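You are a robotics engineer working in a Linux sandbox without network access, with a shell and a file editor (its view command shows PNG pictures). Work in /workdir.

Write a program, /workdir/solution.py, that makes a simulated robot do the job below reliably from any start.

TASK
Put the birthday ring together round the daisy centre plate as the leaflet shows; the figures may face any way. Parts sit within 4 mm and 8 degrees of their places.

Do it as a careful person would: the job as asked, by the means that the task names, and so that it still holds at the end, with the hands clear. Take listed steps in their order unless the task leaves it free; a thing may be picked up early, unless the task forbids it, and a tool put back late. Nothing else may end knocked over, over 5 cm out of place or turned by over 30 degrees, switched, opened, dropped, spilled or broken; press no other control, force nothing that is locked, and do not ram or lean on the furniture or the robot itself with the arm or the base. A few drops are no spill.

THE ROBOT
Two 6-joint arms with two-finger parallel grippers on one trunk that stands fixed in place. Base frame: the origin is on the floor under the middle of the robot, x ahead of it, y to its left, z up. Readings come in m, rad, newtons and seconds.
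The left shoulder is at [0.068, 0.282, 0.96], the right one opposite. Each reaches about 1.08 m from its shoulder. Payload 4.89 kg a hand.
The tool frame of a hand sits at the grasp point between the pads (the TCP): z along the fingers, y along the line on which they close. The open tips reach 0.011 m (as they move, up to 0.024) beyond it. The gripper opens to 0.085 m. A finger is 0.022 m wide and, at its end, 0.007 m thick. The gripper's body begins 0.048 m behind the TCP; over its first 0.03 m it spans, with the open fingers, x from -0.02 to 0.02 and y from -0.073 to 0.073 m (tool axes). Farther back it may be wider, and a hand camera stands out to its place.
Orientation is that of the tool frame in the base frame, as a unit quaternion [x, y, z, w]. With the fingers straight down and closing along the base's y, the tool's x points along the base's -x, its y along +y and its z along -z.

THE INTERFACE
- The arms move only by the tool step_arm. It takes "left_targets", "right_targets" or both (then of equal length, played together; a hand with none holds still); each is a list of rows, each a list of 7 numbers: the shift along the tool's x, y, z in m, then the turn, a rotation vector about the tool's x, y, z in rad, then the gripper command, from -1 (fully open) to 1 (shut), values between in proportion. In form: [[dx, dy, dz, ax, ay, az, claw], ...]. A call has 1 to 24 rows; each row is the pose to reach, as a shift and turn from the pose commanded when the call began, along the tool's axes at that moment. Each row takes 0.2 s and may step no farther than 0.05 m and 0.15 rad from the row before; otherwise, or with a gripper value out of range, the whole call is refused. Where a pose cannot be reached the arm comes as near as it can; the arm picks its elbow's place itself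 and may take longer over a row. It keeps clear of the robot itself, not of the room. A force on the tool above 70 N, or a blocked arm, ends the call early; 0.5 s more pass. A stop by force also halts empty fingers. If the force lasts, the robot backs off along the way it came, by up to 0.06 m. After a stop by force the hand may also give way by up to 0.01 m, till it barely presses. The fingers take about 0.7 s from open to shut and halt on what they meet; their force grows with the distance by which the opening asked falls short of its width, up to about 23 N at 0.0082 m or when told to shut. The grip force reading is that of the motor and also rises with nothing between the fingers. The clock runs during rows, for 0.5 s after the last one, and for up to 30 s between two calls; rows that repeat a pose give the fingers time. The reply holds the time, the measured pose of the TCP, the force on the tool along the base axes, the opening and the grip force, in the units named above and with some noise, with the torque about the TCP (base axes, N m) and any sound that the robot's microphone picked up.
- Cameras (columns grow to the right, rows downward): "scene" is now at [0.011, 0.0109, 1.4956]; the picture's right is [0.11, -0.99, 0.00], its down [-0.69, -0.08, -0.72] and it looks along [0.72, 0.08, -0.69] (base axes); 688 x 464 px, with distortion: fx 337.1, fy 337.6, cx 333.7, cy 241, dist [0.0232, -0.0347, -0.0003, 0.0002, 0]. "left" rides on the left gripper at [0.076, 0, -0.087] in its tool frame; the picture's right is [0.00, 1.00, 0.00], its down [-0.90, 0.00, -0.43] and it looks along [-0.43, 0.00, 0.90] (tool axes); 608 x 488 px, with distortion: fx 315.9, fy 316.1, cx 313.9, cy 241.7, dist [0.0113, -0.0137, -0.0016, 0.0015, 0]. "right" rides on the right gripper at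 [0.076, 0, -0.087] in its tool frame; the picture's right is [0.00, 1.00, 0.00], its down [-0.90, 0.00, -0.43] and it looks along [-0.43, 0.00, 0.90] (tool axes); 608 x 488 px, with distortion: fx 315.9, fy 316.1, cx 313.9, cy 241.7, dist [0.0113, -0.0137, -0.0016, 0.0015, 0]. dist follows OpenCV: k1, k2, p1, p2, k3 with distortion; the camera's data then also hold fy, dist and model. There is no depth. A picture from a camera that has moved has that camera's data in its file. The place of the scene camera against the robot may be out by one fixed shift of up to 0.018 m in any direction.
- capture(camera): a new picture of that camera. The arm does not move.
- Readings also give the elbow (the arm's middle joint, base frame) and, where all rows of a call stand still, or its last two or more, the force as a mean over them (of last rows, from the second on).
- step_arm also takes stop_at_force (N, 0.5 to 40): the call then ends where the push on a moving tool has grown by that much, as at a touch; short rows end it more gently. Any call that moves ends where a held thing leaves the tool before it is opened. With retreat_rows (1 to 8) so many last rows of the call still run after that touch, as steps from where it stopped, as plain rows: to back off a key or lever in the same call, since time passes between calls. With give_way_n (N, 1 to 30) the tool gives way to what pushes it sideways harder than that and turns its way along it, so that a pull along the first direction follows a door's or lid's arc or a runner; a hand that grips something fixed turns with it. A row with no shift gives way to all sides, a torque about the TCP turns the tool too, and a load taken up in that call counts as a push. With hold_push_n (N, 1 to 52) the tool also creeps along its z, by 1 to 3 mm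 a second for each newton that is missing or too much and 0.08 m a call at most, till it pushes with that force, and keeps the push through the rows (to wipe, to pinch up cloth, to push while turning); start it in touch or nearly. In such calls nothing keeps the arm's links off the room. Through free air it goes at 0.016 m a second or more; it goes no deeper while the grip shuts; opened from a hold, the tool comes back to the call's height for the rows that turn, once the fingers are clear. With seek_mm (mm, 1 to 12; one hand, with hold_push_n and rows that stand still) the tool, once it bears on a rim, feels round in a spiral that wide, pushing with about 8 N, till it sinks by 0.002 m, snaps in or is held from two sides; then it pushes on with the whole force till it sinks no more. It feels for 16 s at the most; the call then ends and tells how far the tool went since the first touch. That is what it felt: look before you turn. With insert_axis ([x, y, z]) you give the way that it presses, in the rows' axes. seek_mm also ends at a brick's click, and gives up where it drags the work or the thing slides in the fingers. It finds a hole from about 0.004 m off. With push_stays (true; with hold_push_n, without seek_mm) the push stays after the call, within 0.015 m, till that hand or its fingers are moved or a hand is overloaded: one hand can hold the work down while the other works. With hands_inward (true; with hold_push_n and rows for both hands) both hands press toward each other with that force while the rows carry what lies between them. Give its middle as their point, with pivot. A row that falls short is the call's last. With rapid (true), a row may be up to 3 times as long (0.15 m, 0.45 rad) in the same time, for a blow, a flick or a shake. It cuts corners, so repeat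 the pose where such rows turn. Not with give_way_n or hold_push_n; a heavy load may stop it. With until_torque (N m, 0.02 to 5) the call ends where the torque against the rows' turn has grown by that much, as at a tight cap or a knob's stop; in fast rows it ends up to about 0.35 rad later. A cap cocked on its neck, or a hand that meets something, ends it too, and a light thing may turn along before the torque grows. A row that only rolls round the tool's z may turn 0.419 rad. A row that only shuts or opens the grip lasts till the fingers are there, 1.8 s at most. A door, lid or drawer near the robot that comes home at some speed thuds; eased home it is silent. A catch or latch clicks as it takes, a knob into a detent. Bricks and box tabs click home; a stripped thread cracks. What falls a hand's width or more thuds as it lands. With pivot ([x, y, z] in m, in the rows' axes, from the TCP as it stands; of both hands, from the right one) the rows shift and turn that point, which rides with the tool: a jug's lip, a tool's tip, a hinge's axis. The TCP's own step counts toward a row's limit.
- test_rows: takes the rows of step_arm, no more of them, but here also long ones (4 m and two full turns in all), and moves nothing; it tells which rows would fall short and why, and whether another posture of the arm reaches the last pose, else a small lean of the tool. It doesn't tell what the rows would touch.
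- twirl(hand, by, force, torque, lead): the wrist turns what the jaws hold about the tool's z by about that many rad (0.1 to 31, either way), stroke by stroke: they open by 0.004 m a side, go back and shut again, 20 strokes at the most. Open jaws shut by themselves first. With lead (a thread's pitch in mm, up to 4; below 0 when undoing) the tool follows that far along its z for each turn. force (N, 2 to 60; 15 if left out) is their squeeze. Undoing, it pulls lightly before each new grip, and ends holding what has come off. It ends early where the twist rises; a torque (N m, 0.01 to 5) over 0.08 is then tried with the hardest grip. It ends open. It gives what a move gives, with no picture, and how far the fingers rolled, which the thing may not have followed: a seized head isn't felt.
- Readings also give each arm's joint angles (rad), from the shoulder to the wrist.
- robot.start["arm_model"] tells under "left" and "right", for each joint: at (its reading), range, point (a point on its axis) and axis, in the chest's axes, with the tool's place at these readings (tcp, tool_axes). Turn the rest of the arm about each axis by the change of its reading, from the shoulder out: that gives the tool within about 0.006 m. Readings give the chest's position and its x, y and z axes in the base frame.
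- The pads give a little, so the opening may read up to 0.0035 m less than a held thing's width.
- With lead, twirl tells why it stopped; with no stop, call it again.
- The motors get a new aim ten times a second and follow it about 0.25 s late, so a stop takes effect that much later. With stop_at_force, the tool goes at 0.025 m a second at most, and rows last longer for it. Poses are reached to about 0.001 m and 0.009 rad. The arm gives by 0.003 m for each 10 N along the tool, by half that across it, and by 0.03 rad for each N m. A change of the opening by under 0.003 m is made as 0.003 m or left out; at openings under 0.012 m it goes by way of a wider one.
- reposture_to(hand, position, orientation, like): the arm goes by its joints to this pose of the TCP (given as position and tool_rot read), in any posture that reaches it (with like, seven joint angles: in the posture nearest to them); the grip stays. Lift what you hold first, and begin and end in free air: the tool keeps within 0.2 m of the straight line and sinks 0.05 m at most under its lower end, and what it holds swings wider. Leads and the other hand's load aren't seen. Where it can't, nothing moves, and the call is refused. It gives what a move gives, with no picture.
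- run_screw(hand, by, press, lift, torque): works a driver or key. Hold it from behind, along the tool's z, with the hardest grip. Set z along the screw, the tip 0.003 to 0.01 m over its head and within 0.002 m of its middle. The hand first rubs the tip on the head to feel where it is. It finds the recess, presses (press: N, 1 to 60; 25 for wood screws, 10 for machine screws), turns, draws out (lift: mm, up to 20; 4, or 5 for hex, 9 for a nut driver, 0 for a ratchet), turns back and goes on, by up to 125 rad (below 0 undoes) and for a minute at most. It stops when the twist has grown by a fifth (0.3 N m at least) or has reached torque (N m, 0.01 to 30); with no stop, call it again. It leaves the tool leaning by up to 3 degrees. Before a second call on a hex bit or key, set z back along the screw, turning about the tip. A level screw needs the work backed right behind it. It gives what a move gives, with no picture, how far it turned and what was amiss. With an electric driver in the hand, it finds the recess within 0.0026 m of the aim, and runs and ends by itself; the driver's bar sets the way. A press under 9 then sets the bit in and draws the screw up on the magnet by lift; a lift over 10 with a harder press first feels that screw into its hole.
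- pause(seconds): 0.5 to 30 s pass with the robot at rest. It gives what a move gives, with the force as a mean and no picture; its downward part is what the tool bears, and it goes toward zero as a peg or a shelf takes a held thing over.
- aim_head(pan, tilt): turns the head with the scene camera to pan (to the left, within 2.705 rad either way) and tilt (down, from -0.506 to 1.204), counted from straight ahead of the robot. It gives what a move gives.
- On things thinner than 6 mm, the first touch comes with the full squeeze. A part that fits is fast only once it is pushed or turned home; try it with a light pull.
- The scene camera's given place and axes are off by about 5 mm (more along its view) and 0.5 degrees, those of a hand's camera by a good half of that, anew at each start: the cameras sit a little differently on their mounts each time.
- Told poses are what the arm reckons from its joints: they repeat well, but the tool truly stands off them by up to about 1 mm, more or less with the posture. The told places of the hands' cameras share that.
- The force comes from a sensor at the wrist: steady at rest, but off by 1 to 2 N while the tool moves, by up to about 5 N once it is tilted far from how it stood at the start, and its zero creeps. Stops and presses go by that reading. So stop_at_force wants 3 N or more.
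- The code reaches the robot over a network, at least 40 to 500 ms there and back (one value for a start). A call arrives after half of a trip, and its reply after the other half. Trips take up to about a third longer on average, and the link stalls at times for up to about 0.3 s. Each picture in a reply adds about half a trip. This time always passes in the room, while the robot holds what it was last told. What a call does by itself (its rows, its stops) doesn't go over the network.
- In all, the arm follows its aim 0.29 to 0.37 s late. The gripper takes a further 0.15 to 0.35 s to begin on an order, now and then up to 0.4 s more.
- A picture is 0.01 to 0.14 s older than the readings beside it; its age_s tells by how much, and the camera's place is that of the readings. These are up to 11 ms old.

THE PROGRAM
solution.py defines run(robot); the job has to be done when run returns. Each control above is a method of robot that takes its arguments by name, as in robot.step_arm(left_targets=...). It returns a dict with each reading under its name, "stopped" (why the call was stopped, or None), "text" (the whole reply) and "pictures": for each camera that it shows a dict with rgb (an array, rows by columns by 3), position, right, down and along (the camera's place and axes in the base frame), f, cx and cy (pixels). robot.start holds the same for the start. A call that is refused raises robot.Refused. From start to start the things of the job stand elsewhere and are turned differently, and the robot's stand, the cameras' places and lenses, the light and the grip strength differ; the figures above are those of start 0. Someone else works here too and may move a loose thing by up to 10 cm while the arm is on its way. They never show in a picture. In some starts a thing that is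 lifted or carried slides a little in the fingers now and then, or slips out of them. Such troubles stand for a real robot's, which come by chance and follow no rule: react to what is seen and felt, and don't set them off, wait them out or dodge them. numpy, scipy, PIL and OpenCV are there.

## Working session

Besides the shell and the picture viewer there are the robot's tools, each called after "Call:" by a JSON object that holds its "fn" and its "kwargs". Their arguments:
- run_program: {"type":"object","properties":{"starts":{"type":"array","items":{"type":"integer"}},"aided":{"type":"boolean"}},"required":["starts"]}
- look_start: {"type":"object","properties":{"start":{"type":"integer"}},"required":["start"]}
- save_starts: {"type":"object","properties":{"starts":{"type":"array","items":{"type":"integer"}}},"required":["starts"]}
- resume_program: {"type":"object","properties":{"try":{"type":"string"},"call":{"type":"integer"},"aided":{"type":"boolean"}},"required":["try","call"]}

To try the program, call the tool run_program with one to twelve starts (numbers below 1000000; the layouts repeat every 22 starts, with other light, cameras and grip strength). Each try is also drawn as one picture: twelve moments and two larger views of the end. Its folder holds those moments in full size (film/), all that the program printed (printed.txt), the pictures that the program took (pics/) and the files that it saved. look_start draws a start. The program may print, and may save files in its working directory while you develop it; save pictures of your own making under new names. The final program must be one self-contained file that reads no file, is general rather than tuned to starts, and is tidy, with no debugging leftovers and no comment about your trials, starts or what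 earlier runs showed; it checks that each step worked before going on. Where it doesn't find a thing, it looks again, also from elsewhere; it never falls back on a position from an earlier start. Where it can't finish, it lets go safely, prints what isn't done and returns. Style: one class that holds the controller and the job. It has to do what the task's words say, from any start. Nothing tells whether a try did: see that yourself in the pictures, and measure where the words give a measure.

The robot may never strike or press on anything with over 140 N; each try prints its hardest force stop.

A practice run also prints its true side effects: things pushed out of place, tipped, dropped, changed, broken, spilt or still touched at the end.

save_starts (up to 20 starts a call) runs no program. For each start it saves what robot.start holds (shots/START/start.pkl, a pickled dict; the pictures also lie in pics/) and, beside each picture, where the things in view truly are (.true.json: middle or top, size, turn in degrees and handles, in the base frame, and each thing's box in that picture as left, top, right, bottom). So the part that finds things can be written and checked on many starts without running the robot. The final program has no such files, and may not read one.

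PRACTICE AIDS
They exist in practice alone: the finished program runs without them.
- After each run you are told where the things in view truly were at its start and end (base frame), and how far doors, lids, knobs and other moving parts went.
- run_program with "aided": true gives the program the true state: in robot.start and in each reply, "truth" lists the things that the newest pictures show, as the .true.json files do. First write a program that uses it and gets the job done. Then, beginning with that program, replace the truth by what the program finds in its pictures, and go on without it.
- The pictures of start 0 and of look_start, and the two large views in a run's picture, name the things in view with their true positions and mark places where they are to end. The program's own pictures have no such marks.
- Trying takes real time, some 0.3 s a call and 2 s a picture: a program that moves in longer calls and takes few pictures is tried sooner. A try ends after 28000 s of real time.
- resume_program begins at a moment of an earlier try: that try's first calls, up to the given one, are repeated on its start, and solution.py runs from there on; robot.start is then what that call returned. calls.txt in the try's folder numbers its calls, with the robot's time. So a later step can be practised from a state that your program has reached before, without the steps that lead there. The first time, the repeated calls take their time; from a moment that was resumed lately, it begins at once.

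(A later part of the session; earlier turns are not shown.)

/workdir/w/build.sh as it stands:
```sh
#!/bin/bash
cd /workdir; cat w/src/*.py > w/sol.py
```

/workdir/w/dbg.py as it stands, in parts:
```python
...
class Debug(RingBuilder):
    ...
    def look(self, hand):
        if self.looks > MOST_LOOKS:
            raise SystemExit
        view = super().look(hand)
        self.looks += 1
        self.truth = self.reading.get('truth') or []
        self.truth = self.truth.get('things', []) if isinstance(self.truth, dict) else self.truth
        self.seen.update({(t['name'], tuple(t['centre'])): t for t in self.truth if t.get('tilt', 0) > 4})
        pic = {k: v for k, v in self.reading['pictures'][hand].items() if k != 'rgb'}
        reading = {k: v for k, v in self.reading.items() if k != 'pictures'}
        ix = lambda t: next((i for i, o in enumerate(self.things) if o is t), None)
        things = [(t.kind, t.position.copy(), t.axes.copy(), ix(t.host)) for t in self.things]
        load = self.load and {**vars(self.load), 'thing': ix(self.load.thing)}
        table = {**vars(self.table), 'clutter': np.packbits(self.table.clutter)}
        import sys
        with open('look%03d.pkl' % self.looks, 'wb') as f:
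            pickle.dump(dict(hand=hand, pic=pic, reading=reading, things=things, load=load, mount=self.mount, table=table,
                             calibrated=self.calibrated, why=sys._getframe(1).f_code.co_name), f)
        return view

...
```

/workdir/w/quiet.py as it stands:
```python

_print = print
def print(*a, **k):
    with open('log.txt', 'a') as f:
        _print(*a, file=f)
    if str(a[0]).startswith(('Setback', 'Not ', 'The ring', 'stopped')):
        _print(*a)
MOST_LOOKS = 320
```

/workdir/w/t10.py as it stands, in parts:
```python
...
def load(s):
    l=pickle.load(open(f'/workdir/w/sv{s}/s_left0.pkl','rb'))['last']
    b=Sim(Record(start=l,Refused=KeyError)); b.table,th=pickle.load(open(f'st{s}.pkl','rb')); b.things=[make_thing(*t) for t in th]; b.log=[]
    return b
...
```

```bash
cd /workdir/w; cat t19.py | head -40; cat t8.py; cat > e1.py <<'E'
import glob,json,sys,numpy as np,cv2,re
from PIL import Image
def table_px(f):
    j=json.load(open(f.replace('.png','.json'))); im=np.array(Image.open(f).convert('RGB'))
    g=np.stack(np.meshgrid(np.arange(.62,.98,.01),np.arange(-.34,.5,.01),[.74]),-1).reshape(-1,3)
    q=(g-j['position'])@np.c_[j['right'],j['down'],j['along']]; q=q[q[:,2]>0.05]
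    u=(q[:,:2]/q[:,2:]*j['f']+(j['cx'],j['cy'])).astype(int); u=u[(u[:,0]>=0)&(u[:,0]<608)&(u[:,1]>=0)&(u[:,1]<280)]
    c=im[u[:,1],u[:,0]].astype(float); c=c[(c.max(1)-c.min(1)<0.25*c.max(1))&(c.max(1)>50)]
    return c
seen=set()
for d in sorted(glob.glob('/workdir/runs/*_start*')):
    s=int(d.split('start')[1])
    if s in seen: continue
    out=[]
    for h in ('left','right'):
        fs=[f for f in sorted(glob.glob(f'{d}/pics/*_{h}.png')) if '/000' not in f][:6]
        if len(fs)<5: break
        cs=[table_px(f) for f in fs]; c=np.vstack(cs)
        out.append('%s %s sat%3.0f%% (%s)'%(h[0],np.median(c,0).astype(int),100*(c.max(1)>252).mean(),' '.join('%d'%np.median(x[:,1]) for x in cs if len(x))))
    else:
        seen.add(s); print('%3d'%s,' | '.join(out))
E
python e1.py
```

```text
from t17 import *
import os
def case(a):
    r=RUNS[int(a)]; f='/tmp/case%s.pkl'%a
    if os.path.exists(f):
        b,vs,th,miss=pickle.load(open(f,'rb')); b.things=[make_thing(*t[:3]) for t in th]
        for t,o in zip(b.things,th): t.host=None if o[3] is None else b.things[o[3]]
        for v in vs: v.likeness={}
        return b,vs,miss
    b,vs=restock(r,surveys(r)[-1]); old=b.table.clutter.copy(); b.hunt=lambda *a:False
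    frees=[v.free for v in vs]; b.take_stock(vs); b.table.clutter=old; del b.hunt
    for v,fr in zip(vs,frees): v.free=fr; v.likeness={}; v.map_pixels={}
    tr=all_truth(vs)
    miss=[o for o in tr if o[1][2]>.7 and not any(t.kind==o[0] and np.linalg.norm(centre(t)-o[1])<.004 for t in b.things)]
    th=[(t.kind,t.position,t.axes,next((i for i,o in enumerate(b.things) if o is t.host),None)) for t in b.things]; b.things=[]
    pickle.dump((b,vs,th,miss),open(f,'wb')); return case(a)
if __name__=='__main__':
  rng=np.random.default_rng(1)
  for a in sys.argv[1:]:
    b,vs,miss=case(a)
    for k,c,tilt in miss:
        out=[];t0=time.time()
        for i in range(2):
            g=make_thing(k,(*(c[:2]+rng.uniform(-1,1,2)*(.006,.018)[i]),b.table.z+.012),np.eye(3)); t=b.search(g,vs)
            e=np.linalg.norm(centre(t)-c)*1000
            out.append('%s %4.1f %3.0f %.2f'%('ok ' if e<3.5 and abs(lean(t)-tilt)<9 else 'BAD',e,lean(t),t.mark))
        print(a,'%-8s %3d'%(k,tilt),' | '.join(out),'%.1fs'%((time.time()-t0)/2),flush=True)
from t0 import *
for s in map(int,sys.argv[1:]):
    t0=time.time(); b=builder(s); b.look_round=lambda t:[]; vs=views(b,s); tr=truth(s); b.take_stock(vs)
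    es=np.abs([e for e in (err(t,tr) for t in b.things) if e is not None])
    print(s,'%.0fs'%(time.time()-t0),'unseen',b.unseen(),'maxerr',es.max(0),' '.join('%s%d'%(t.kind[:2],t.mark*100) for t in b.things),flush=True)
    pickle.dump((b.table,[(t.kind,t.position,t.axes) for t in b.things]),open(f'st{s}.pkl','wb'))
  0 l [153 181 193] sat 12% (177 203 178 159 225) | r [183 175 161] sat  1% (165 191 168 182 173)
  1 l [183 176 163] sat  4% (188 166 176 160 228) | r [182 179 165] sat  2% (184 164 167 189 184)
  2 l [181 173 158] sat  2% (198 201 160 154 186) | r [195 187 169] sat  2% (178 175 189 188 214)
  3 l [154 151 140] sat  0% (181 158 161 119 154) | r [179 172 159] sat  1% (169 171 168 169 180)
  4 l [170 162 149] sat  1% (176 161 156 141 186) | r [197 189 175] sat  3% (194 190 186 206 180)
  5 l [181 179 179] sat  6% (192 172 175 151 231) | r [182 182 182] sat  1% (183 178 170 168 198)
  6 l [178 172 165] sat  0% (182 171 168 152 190) | r [198 190 181] sat  4% (174 193 184 199 204)
  7 l [197 191 176] sat 11% (196 195 180 168 239) | r [181 176 163] sat  2% (197 159 178 164 181)
  8 l [192 176 162] sat  9% (205 179 177 146 218) | r [190 177 165] sat  1% (182 157 173 172 190)
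  9 l [182 174 162] sat  1% (190 178 165 144 219) | r [195 193 182] sat  2% (190 197 178 179 211)
 10 l [168 173 167] sat  2% (191 155 164 169 190) | r [187 190 184] sat  1% (187 178 199 214 209)
 11 l [184 179 164] sat  3% (199 179 174 155 204) | r [200 193 178] sat  3% (197 191 186 203 190)
 12 l [177 173 161] sat  0% (182 178 167 144 199) | r [218 220 209] sat 17% (210 215 225 231 232)
 13 l [179 176 162] sat  1% (182 192 171 140 192) | r [200 193 176] sat  2% (182 207 174 161 216)
 14 l [185 180 172] sat  2% (200 180 172 150 221) | r [172 171 169] sat  0% (172 162 171 176 174)
 15 l [166 160 156] sat  2% (184 160 163 138 174) | r [186 181 177] sat  2% (185 173 171 180 195)
 16 l [188 180 163] sat  3% (180 193 182 155 211) | r [186 177 160] sat  2% (175 176 172 174 184)
 17 l [156 156 148] sat  0% (165 167 152 135 176) | r [174 171 163] sat  1% (171 154 173 169 185)
 18 l [195 183 170] sat  5% (201 202 171 148 206) | r [178 175 164] sat  0% (175 165 162 169 186)
 19 l [184 182 175] sat  4% (205 180 169 157 215) | r [170 164 151] sat  0% (193 140 159 167 171)
 22 l [174 174 173] sat  1% (185 156 183 174 200 162) | r [166 172 178] sat  0% (175 162 173 160 173 194)
 25 l [184 179 171] sat  3% (189 192 179 178 206 146) | r [201 190 181] sat  3% (209 191 189 170 201 183)
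 26 l [172 171 159] sat  1% (182 182 161 200 188 143) | r [190 188 179] sat  2% (190 188 202 170 193 191)
 30 l [200 191 174] sat  9% (217 185 194 176 223 168) | r [181 172 158] sat  0% (170 163 177 171 182 177)
 31 l [202 180 161] sat  7% (188 176 167 208 207 150) | r [196 181 167] sat  3% (170 201 166 171 172 186)
 40 l [194 177 161] sat  5% (200 170 172 167 213 147) | r [165 161 152] sat  0% (165 155 154 146 157 178)
 29 l [186 178 162] sat  5% (181 181 187 176 209 145) | r [168 168 158] sat  1% (166 174 164 158 174 179)
 32 l [174 171 167] sat  3% (195 156 180 139 185 170) | r [191 186 179] sat  3% (193 171 172 179 214 207)
 35 l [179 172 163] sat  0% (188 182 171 153 198 143) | r [204 189 178] sat  4% (205 199 171 164 159 207)
 38 l [157 156 146] sat  1% (165 166 151 160 189 126) | r [179 173 160] sat  2% (174 178 161 157 182 181)
 20 l [178 172 157] sat  2% (180 174 170 148 188 163) | r [179 172 158] sat  0% (175 166 174 167 186 175)
 21 l [213 188 175] sat 12% (187 218 188 199 193 166) | r [162 161 154] sat  0% (161 161 148 160 152 178)
 45 l [191 179 164] sat  9% (193 169 174 169 241 165) | r [178 168 154] sat  1% (165 153 164 169 179 198)
 46 l [179 171 159] sat  2% (186 180 166 162 180 154) | r [192 167 147] sat  3% (171 160 185 144 180 167)
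 49 l [176 170 155] sat  2% (194 173 165 167 189 136) | r [182 176 159] sat  1% (177 192 173 150 176 177)
 50 l [185 174 167] sat  2% (193 169 184 148 201 156) | r [180 168 163] sat  0% (176 150 175 152 195 175)
 55 l [178 177 165] sat  3% (184 176 199 179 202 140) | r [178 166 152] sat  1% (177 157 169 160 175 169)
 56 l [182 170 157] sat  0% (180 176 171 164 201 140) | r [180 173 158] sat  0% (175 181 160 160 188 180)
 58 l [204 195 179] sat  7% (202 208 187 203 234 155) | r [254 253 237] sat 64% (254 254 229 228 251 255)
 59 l [174 164 152] sat  0% (191 143 164 145 190 153) | r [166 159 148] sat  0% (181 140 142 157 183 168)
```

Call:
{"fn": "save_starts", "kwargs": {"starts": [120,121,122,123,124,125,126,127,128,129,130,131,132,133,134,135,136,137,138,139]}}

```text
shots/120: start.pkl, pics/000_scene.true.json, pics/000_right.true.json, pics/000_left.true.json
shots/121: start.pkl, pics/000_scene.true.json, pics/000_right.true.json, pics/000_left.true.json
shots/122: start.pkl, pics/000_scene.true.json, pics/000_right.true.json, pics/000_left.true.json
shots/123: start.pkl, pics/000_scene.true.json, pics/000_right.true.json, pics/000_left.true.json
shots/124: start.pkl, pics/000_scene.true.json, pics/000_right.true.json, pics/000_left.true.json
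shots/125: start.pkl, pics/000_scene.true.json, pics/000_right.true.json, pics/000_left.true.json
shots/126: start.pkl, pics/000_scene.true.json, pics/000_right.true.json, pics/000_left.true.json
shots/127: start.pkl, pics/000_scene.true.json, pics/000_right.true.json, pics/000_left.true.json
shots/128: start.pkl, pics/000_scene.true.json, pics/000_right.true.json, pics/000_left.true.json
shots/129: start.pkl, pics/000_scene.true.json, pics/000_right.true.json, pics/000_left.true.json
shots/130: start.pkl, pics/000_scene.true.json, pics/000_right.true.json, pics/000_left.true.json
shots/131: start.pkl, pics/000_scene.true.json, pics/000_right.true.json, pics/000_left.true.json
shots/132: start.pkl, pics/000_scene.true.json, pics/000_right.true.json, pics/000_left.true.json
shots/133: start.pkl, pics/000_scene.true.json, pics/000_right.true.json, pics/000_left.true.json
shots/134: start.pkl, pics/000_scene.true.json, pics/000_right.true.json, pics/000_left.true.json
shots/135: start.pkl, pics/000_scene.true.json, pics/000_right.true.json, pics/000_left.true.json
shots/136: start.pkl, pics/000_scene.true.json, pics/000_right.true.json, pics/000_left.true.json
shots/137: start.pkl, pics/000_scene.true.json, pics/000_right.true.json, pics/000_left.true.json
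shots/138: start.pkl, pics/000_scene.true.json, pics/000_right.true.json, pics/000_left.true.json
shots/139: start.pkl, pics/000_scene.true.json, pics/000_right.true.json, pics/000_left.true.json
```

Call:
{"fn": "save_starts", "kwargs": {"starts": [140,141,142,143,144,145,146,147,148,149,150,151,152,153,154,155,156,157,158,159]}}

```text
shots/140: start.pkl, pics/000_scene.true.json, pics/000_right.true.json, pics/000_left.true.json
shots/141: start.pkl, pics/000_scene.true.json, pics/000_right.true.json, pics/000_left.true.json
shots/142: start.pkl, pics/000_scene.true.json, pics/000_right.true.json, pics/000_left.true.json
shots/143: start.pkl, pics/000_scene.true.json, pics/000_right.true.json, pics/000_left.true.json
shots/144: start.pkl, pics/000_scene.true.json, pics/000_right.true.json, pics/000_left.true.json
shots/145: start.pkl, pics/000_scene.true.json, pics/000_right.true.json, pics/000_left.true.json
shots/146: start.pkl, pics/000_scene.true.json, pics/000_right.true.json, pics/000_left.true.json
shots/147: start.pkl, pics/000_scene.true.json, pics/000_right.true.json, pics/000_left.true.json
shots/148: start.pkl, pics/000_scene.true.json, pics/000_right.true.json, pics/000_left.true.json
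shots/149: start.pkl, pics/000_scene.true.json, pics/000_right.true.json, pics/000_left.true.json
shots/150: start.pkl, pics/000_scene.true.json, pics/000_right.true.json, pics/000_left.true.json
shots/151: start.pkl, pics/000_scene.true.json, pics/000_right.true.json, pics/000_left.true.json
shots/152: start.pkl, pics/000_scene.true.json, pics/000_right.true.json, pics/000_left.true.json
shots/153: start.pkl, pics/000_scene.true.json, pics/000_right.true.json, pics/000_left.true.json
shots/154: start.pkl, pics/000_scene.true.json, pics/000_right.true.json, pics/000_left.true.json
shots/155: start.pkl, pics/000_scene.true.json, pics/000_right.true.json, pics/000_left.true.json
shots/156: start.pkl, pics/000_scene.true.json, pics/000_right.true.json, pics/000_left.true.json
shots/157: start.pkl, pics/000_scene.true.json, pics/000_right.true.json, pics/000_left.true.json
shots/158: start.pkl, pics/000_scene.true.json, pics/000_right.true.json, pics/000_left.true.json
shots/159: start.pkl, pics/000_scene.true.json, pics/000_right.true.json, pics/000_left.true.json
```

```bash
cd /workdir/w; cat t17.py | head -50; ls ../shots | wc -l
```

```text
from t0 import *
MID={'holder': 12, 'candle': 35, 'fir': 31, 'heart': 24, 'daisy': 26.5, 'ladybird': 29.5}
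def all_truth(vs):
    out=[]
    for v in vs:
        for t in v.truth:
            k=short(t['name'])
            if k in MID and not any(o[0]==k and np.linalg.norm(o[1]-t['centre'])<.004 for o in out): out.append((k,np.array(t['centre']),t['tilt']))
    return out
def centre(t): return in_base(t,UP*MID[t.kind]*MM)
def lean(t): return np.degrees(np.arccos(min(t.axes[2,2],1)))
RUNS=['016_start3','016_start4','016_start6','016_start7','017_start9','017_start12','017_start13','017_start14']
def save(b,f): pickle.dump((b.reading,b.table,[(t.kind,t.position,t.axes,next((i for i,o in enumerate(b.things) if o is t.host),None)) for t in b.things]),open(f,'wb'))
if __name__=='__main__':
  for a in sys.argv[1:]:
    r=RUNS[int(a)]; t0=time.time()
    b,vs=restock(r,surveys(r)[-1]); b.look_round=lambda t:[]; b.take_stock(vs)
    print(r,'%.0fs'%(time.time()-t0),stock(b)); save(b,f'fall{a}.pkl')
    tr=all_truth(vs)
    for t in b.things:
        if not is_small(t): continue
        o=min([o for o in tr if o[0]==t.kind],key=lambda o:np.linalg.norm(centre(t)-o[1]),default=None)
        if o is None: print('  ?',t.kind,centre(t),lean(t)); continue
        e=(centre(t)-o[1])*1000
        if o[2]>4 or np.abs(e).max()>2.2 or lean(t)>4: print('  ',t.kind,o[1],'tilt',o[2],'%.0f'%lean(t),e,'%.2f'%t.mark)
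80
```

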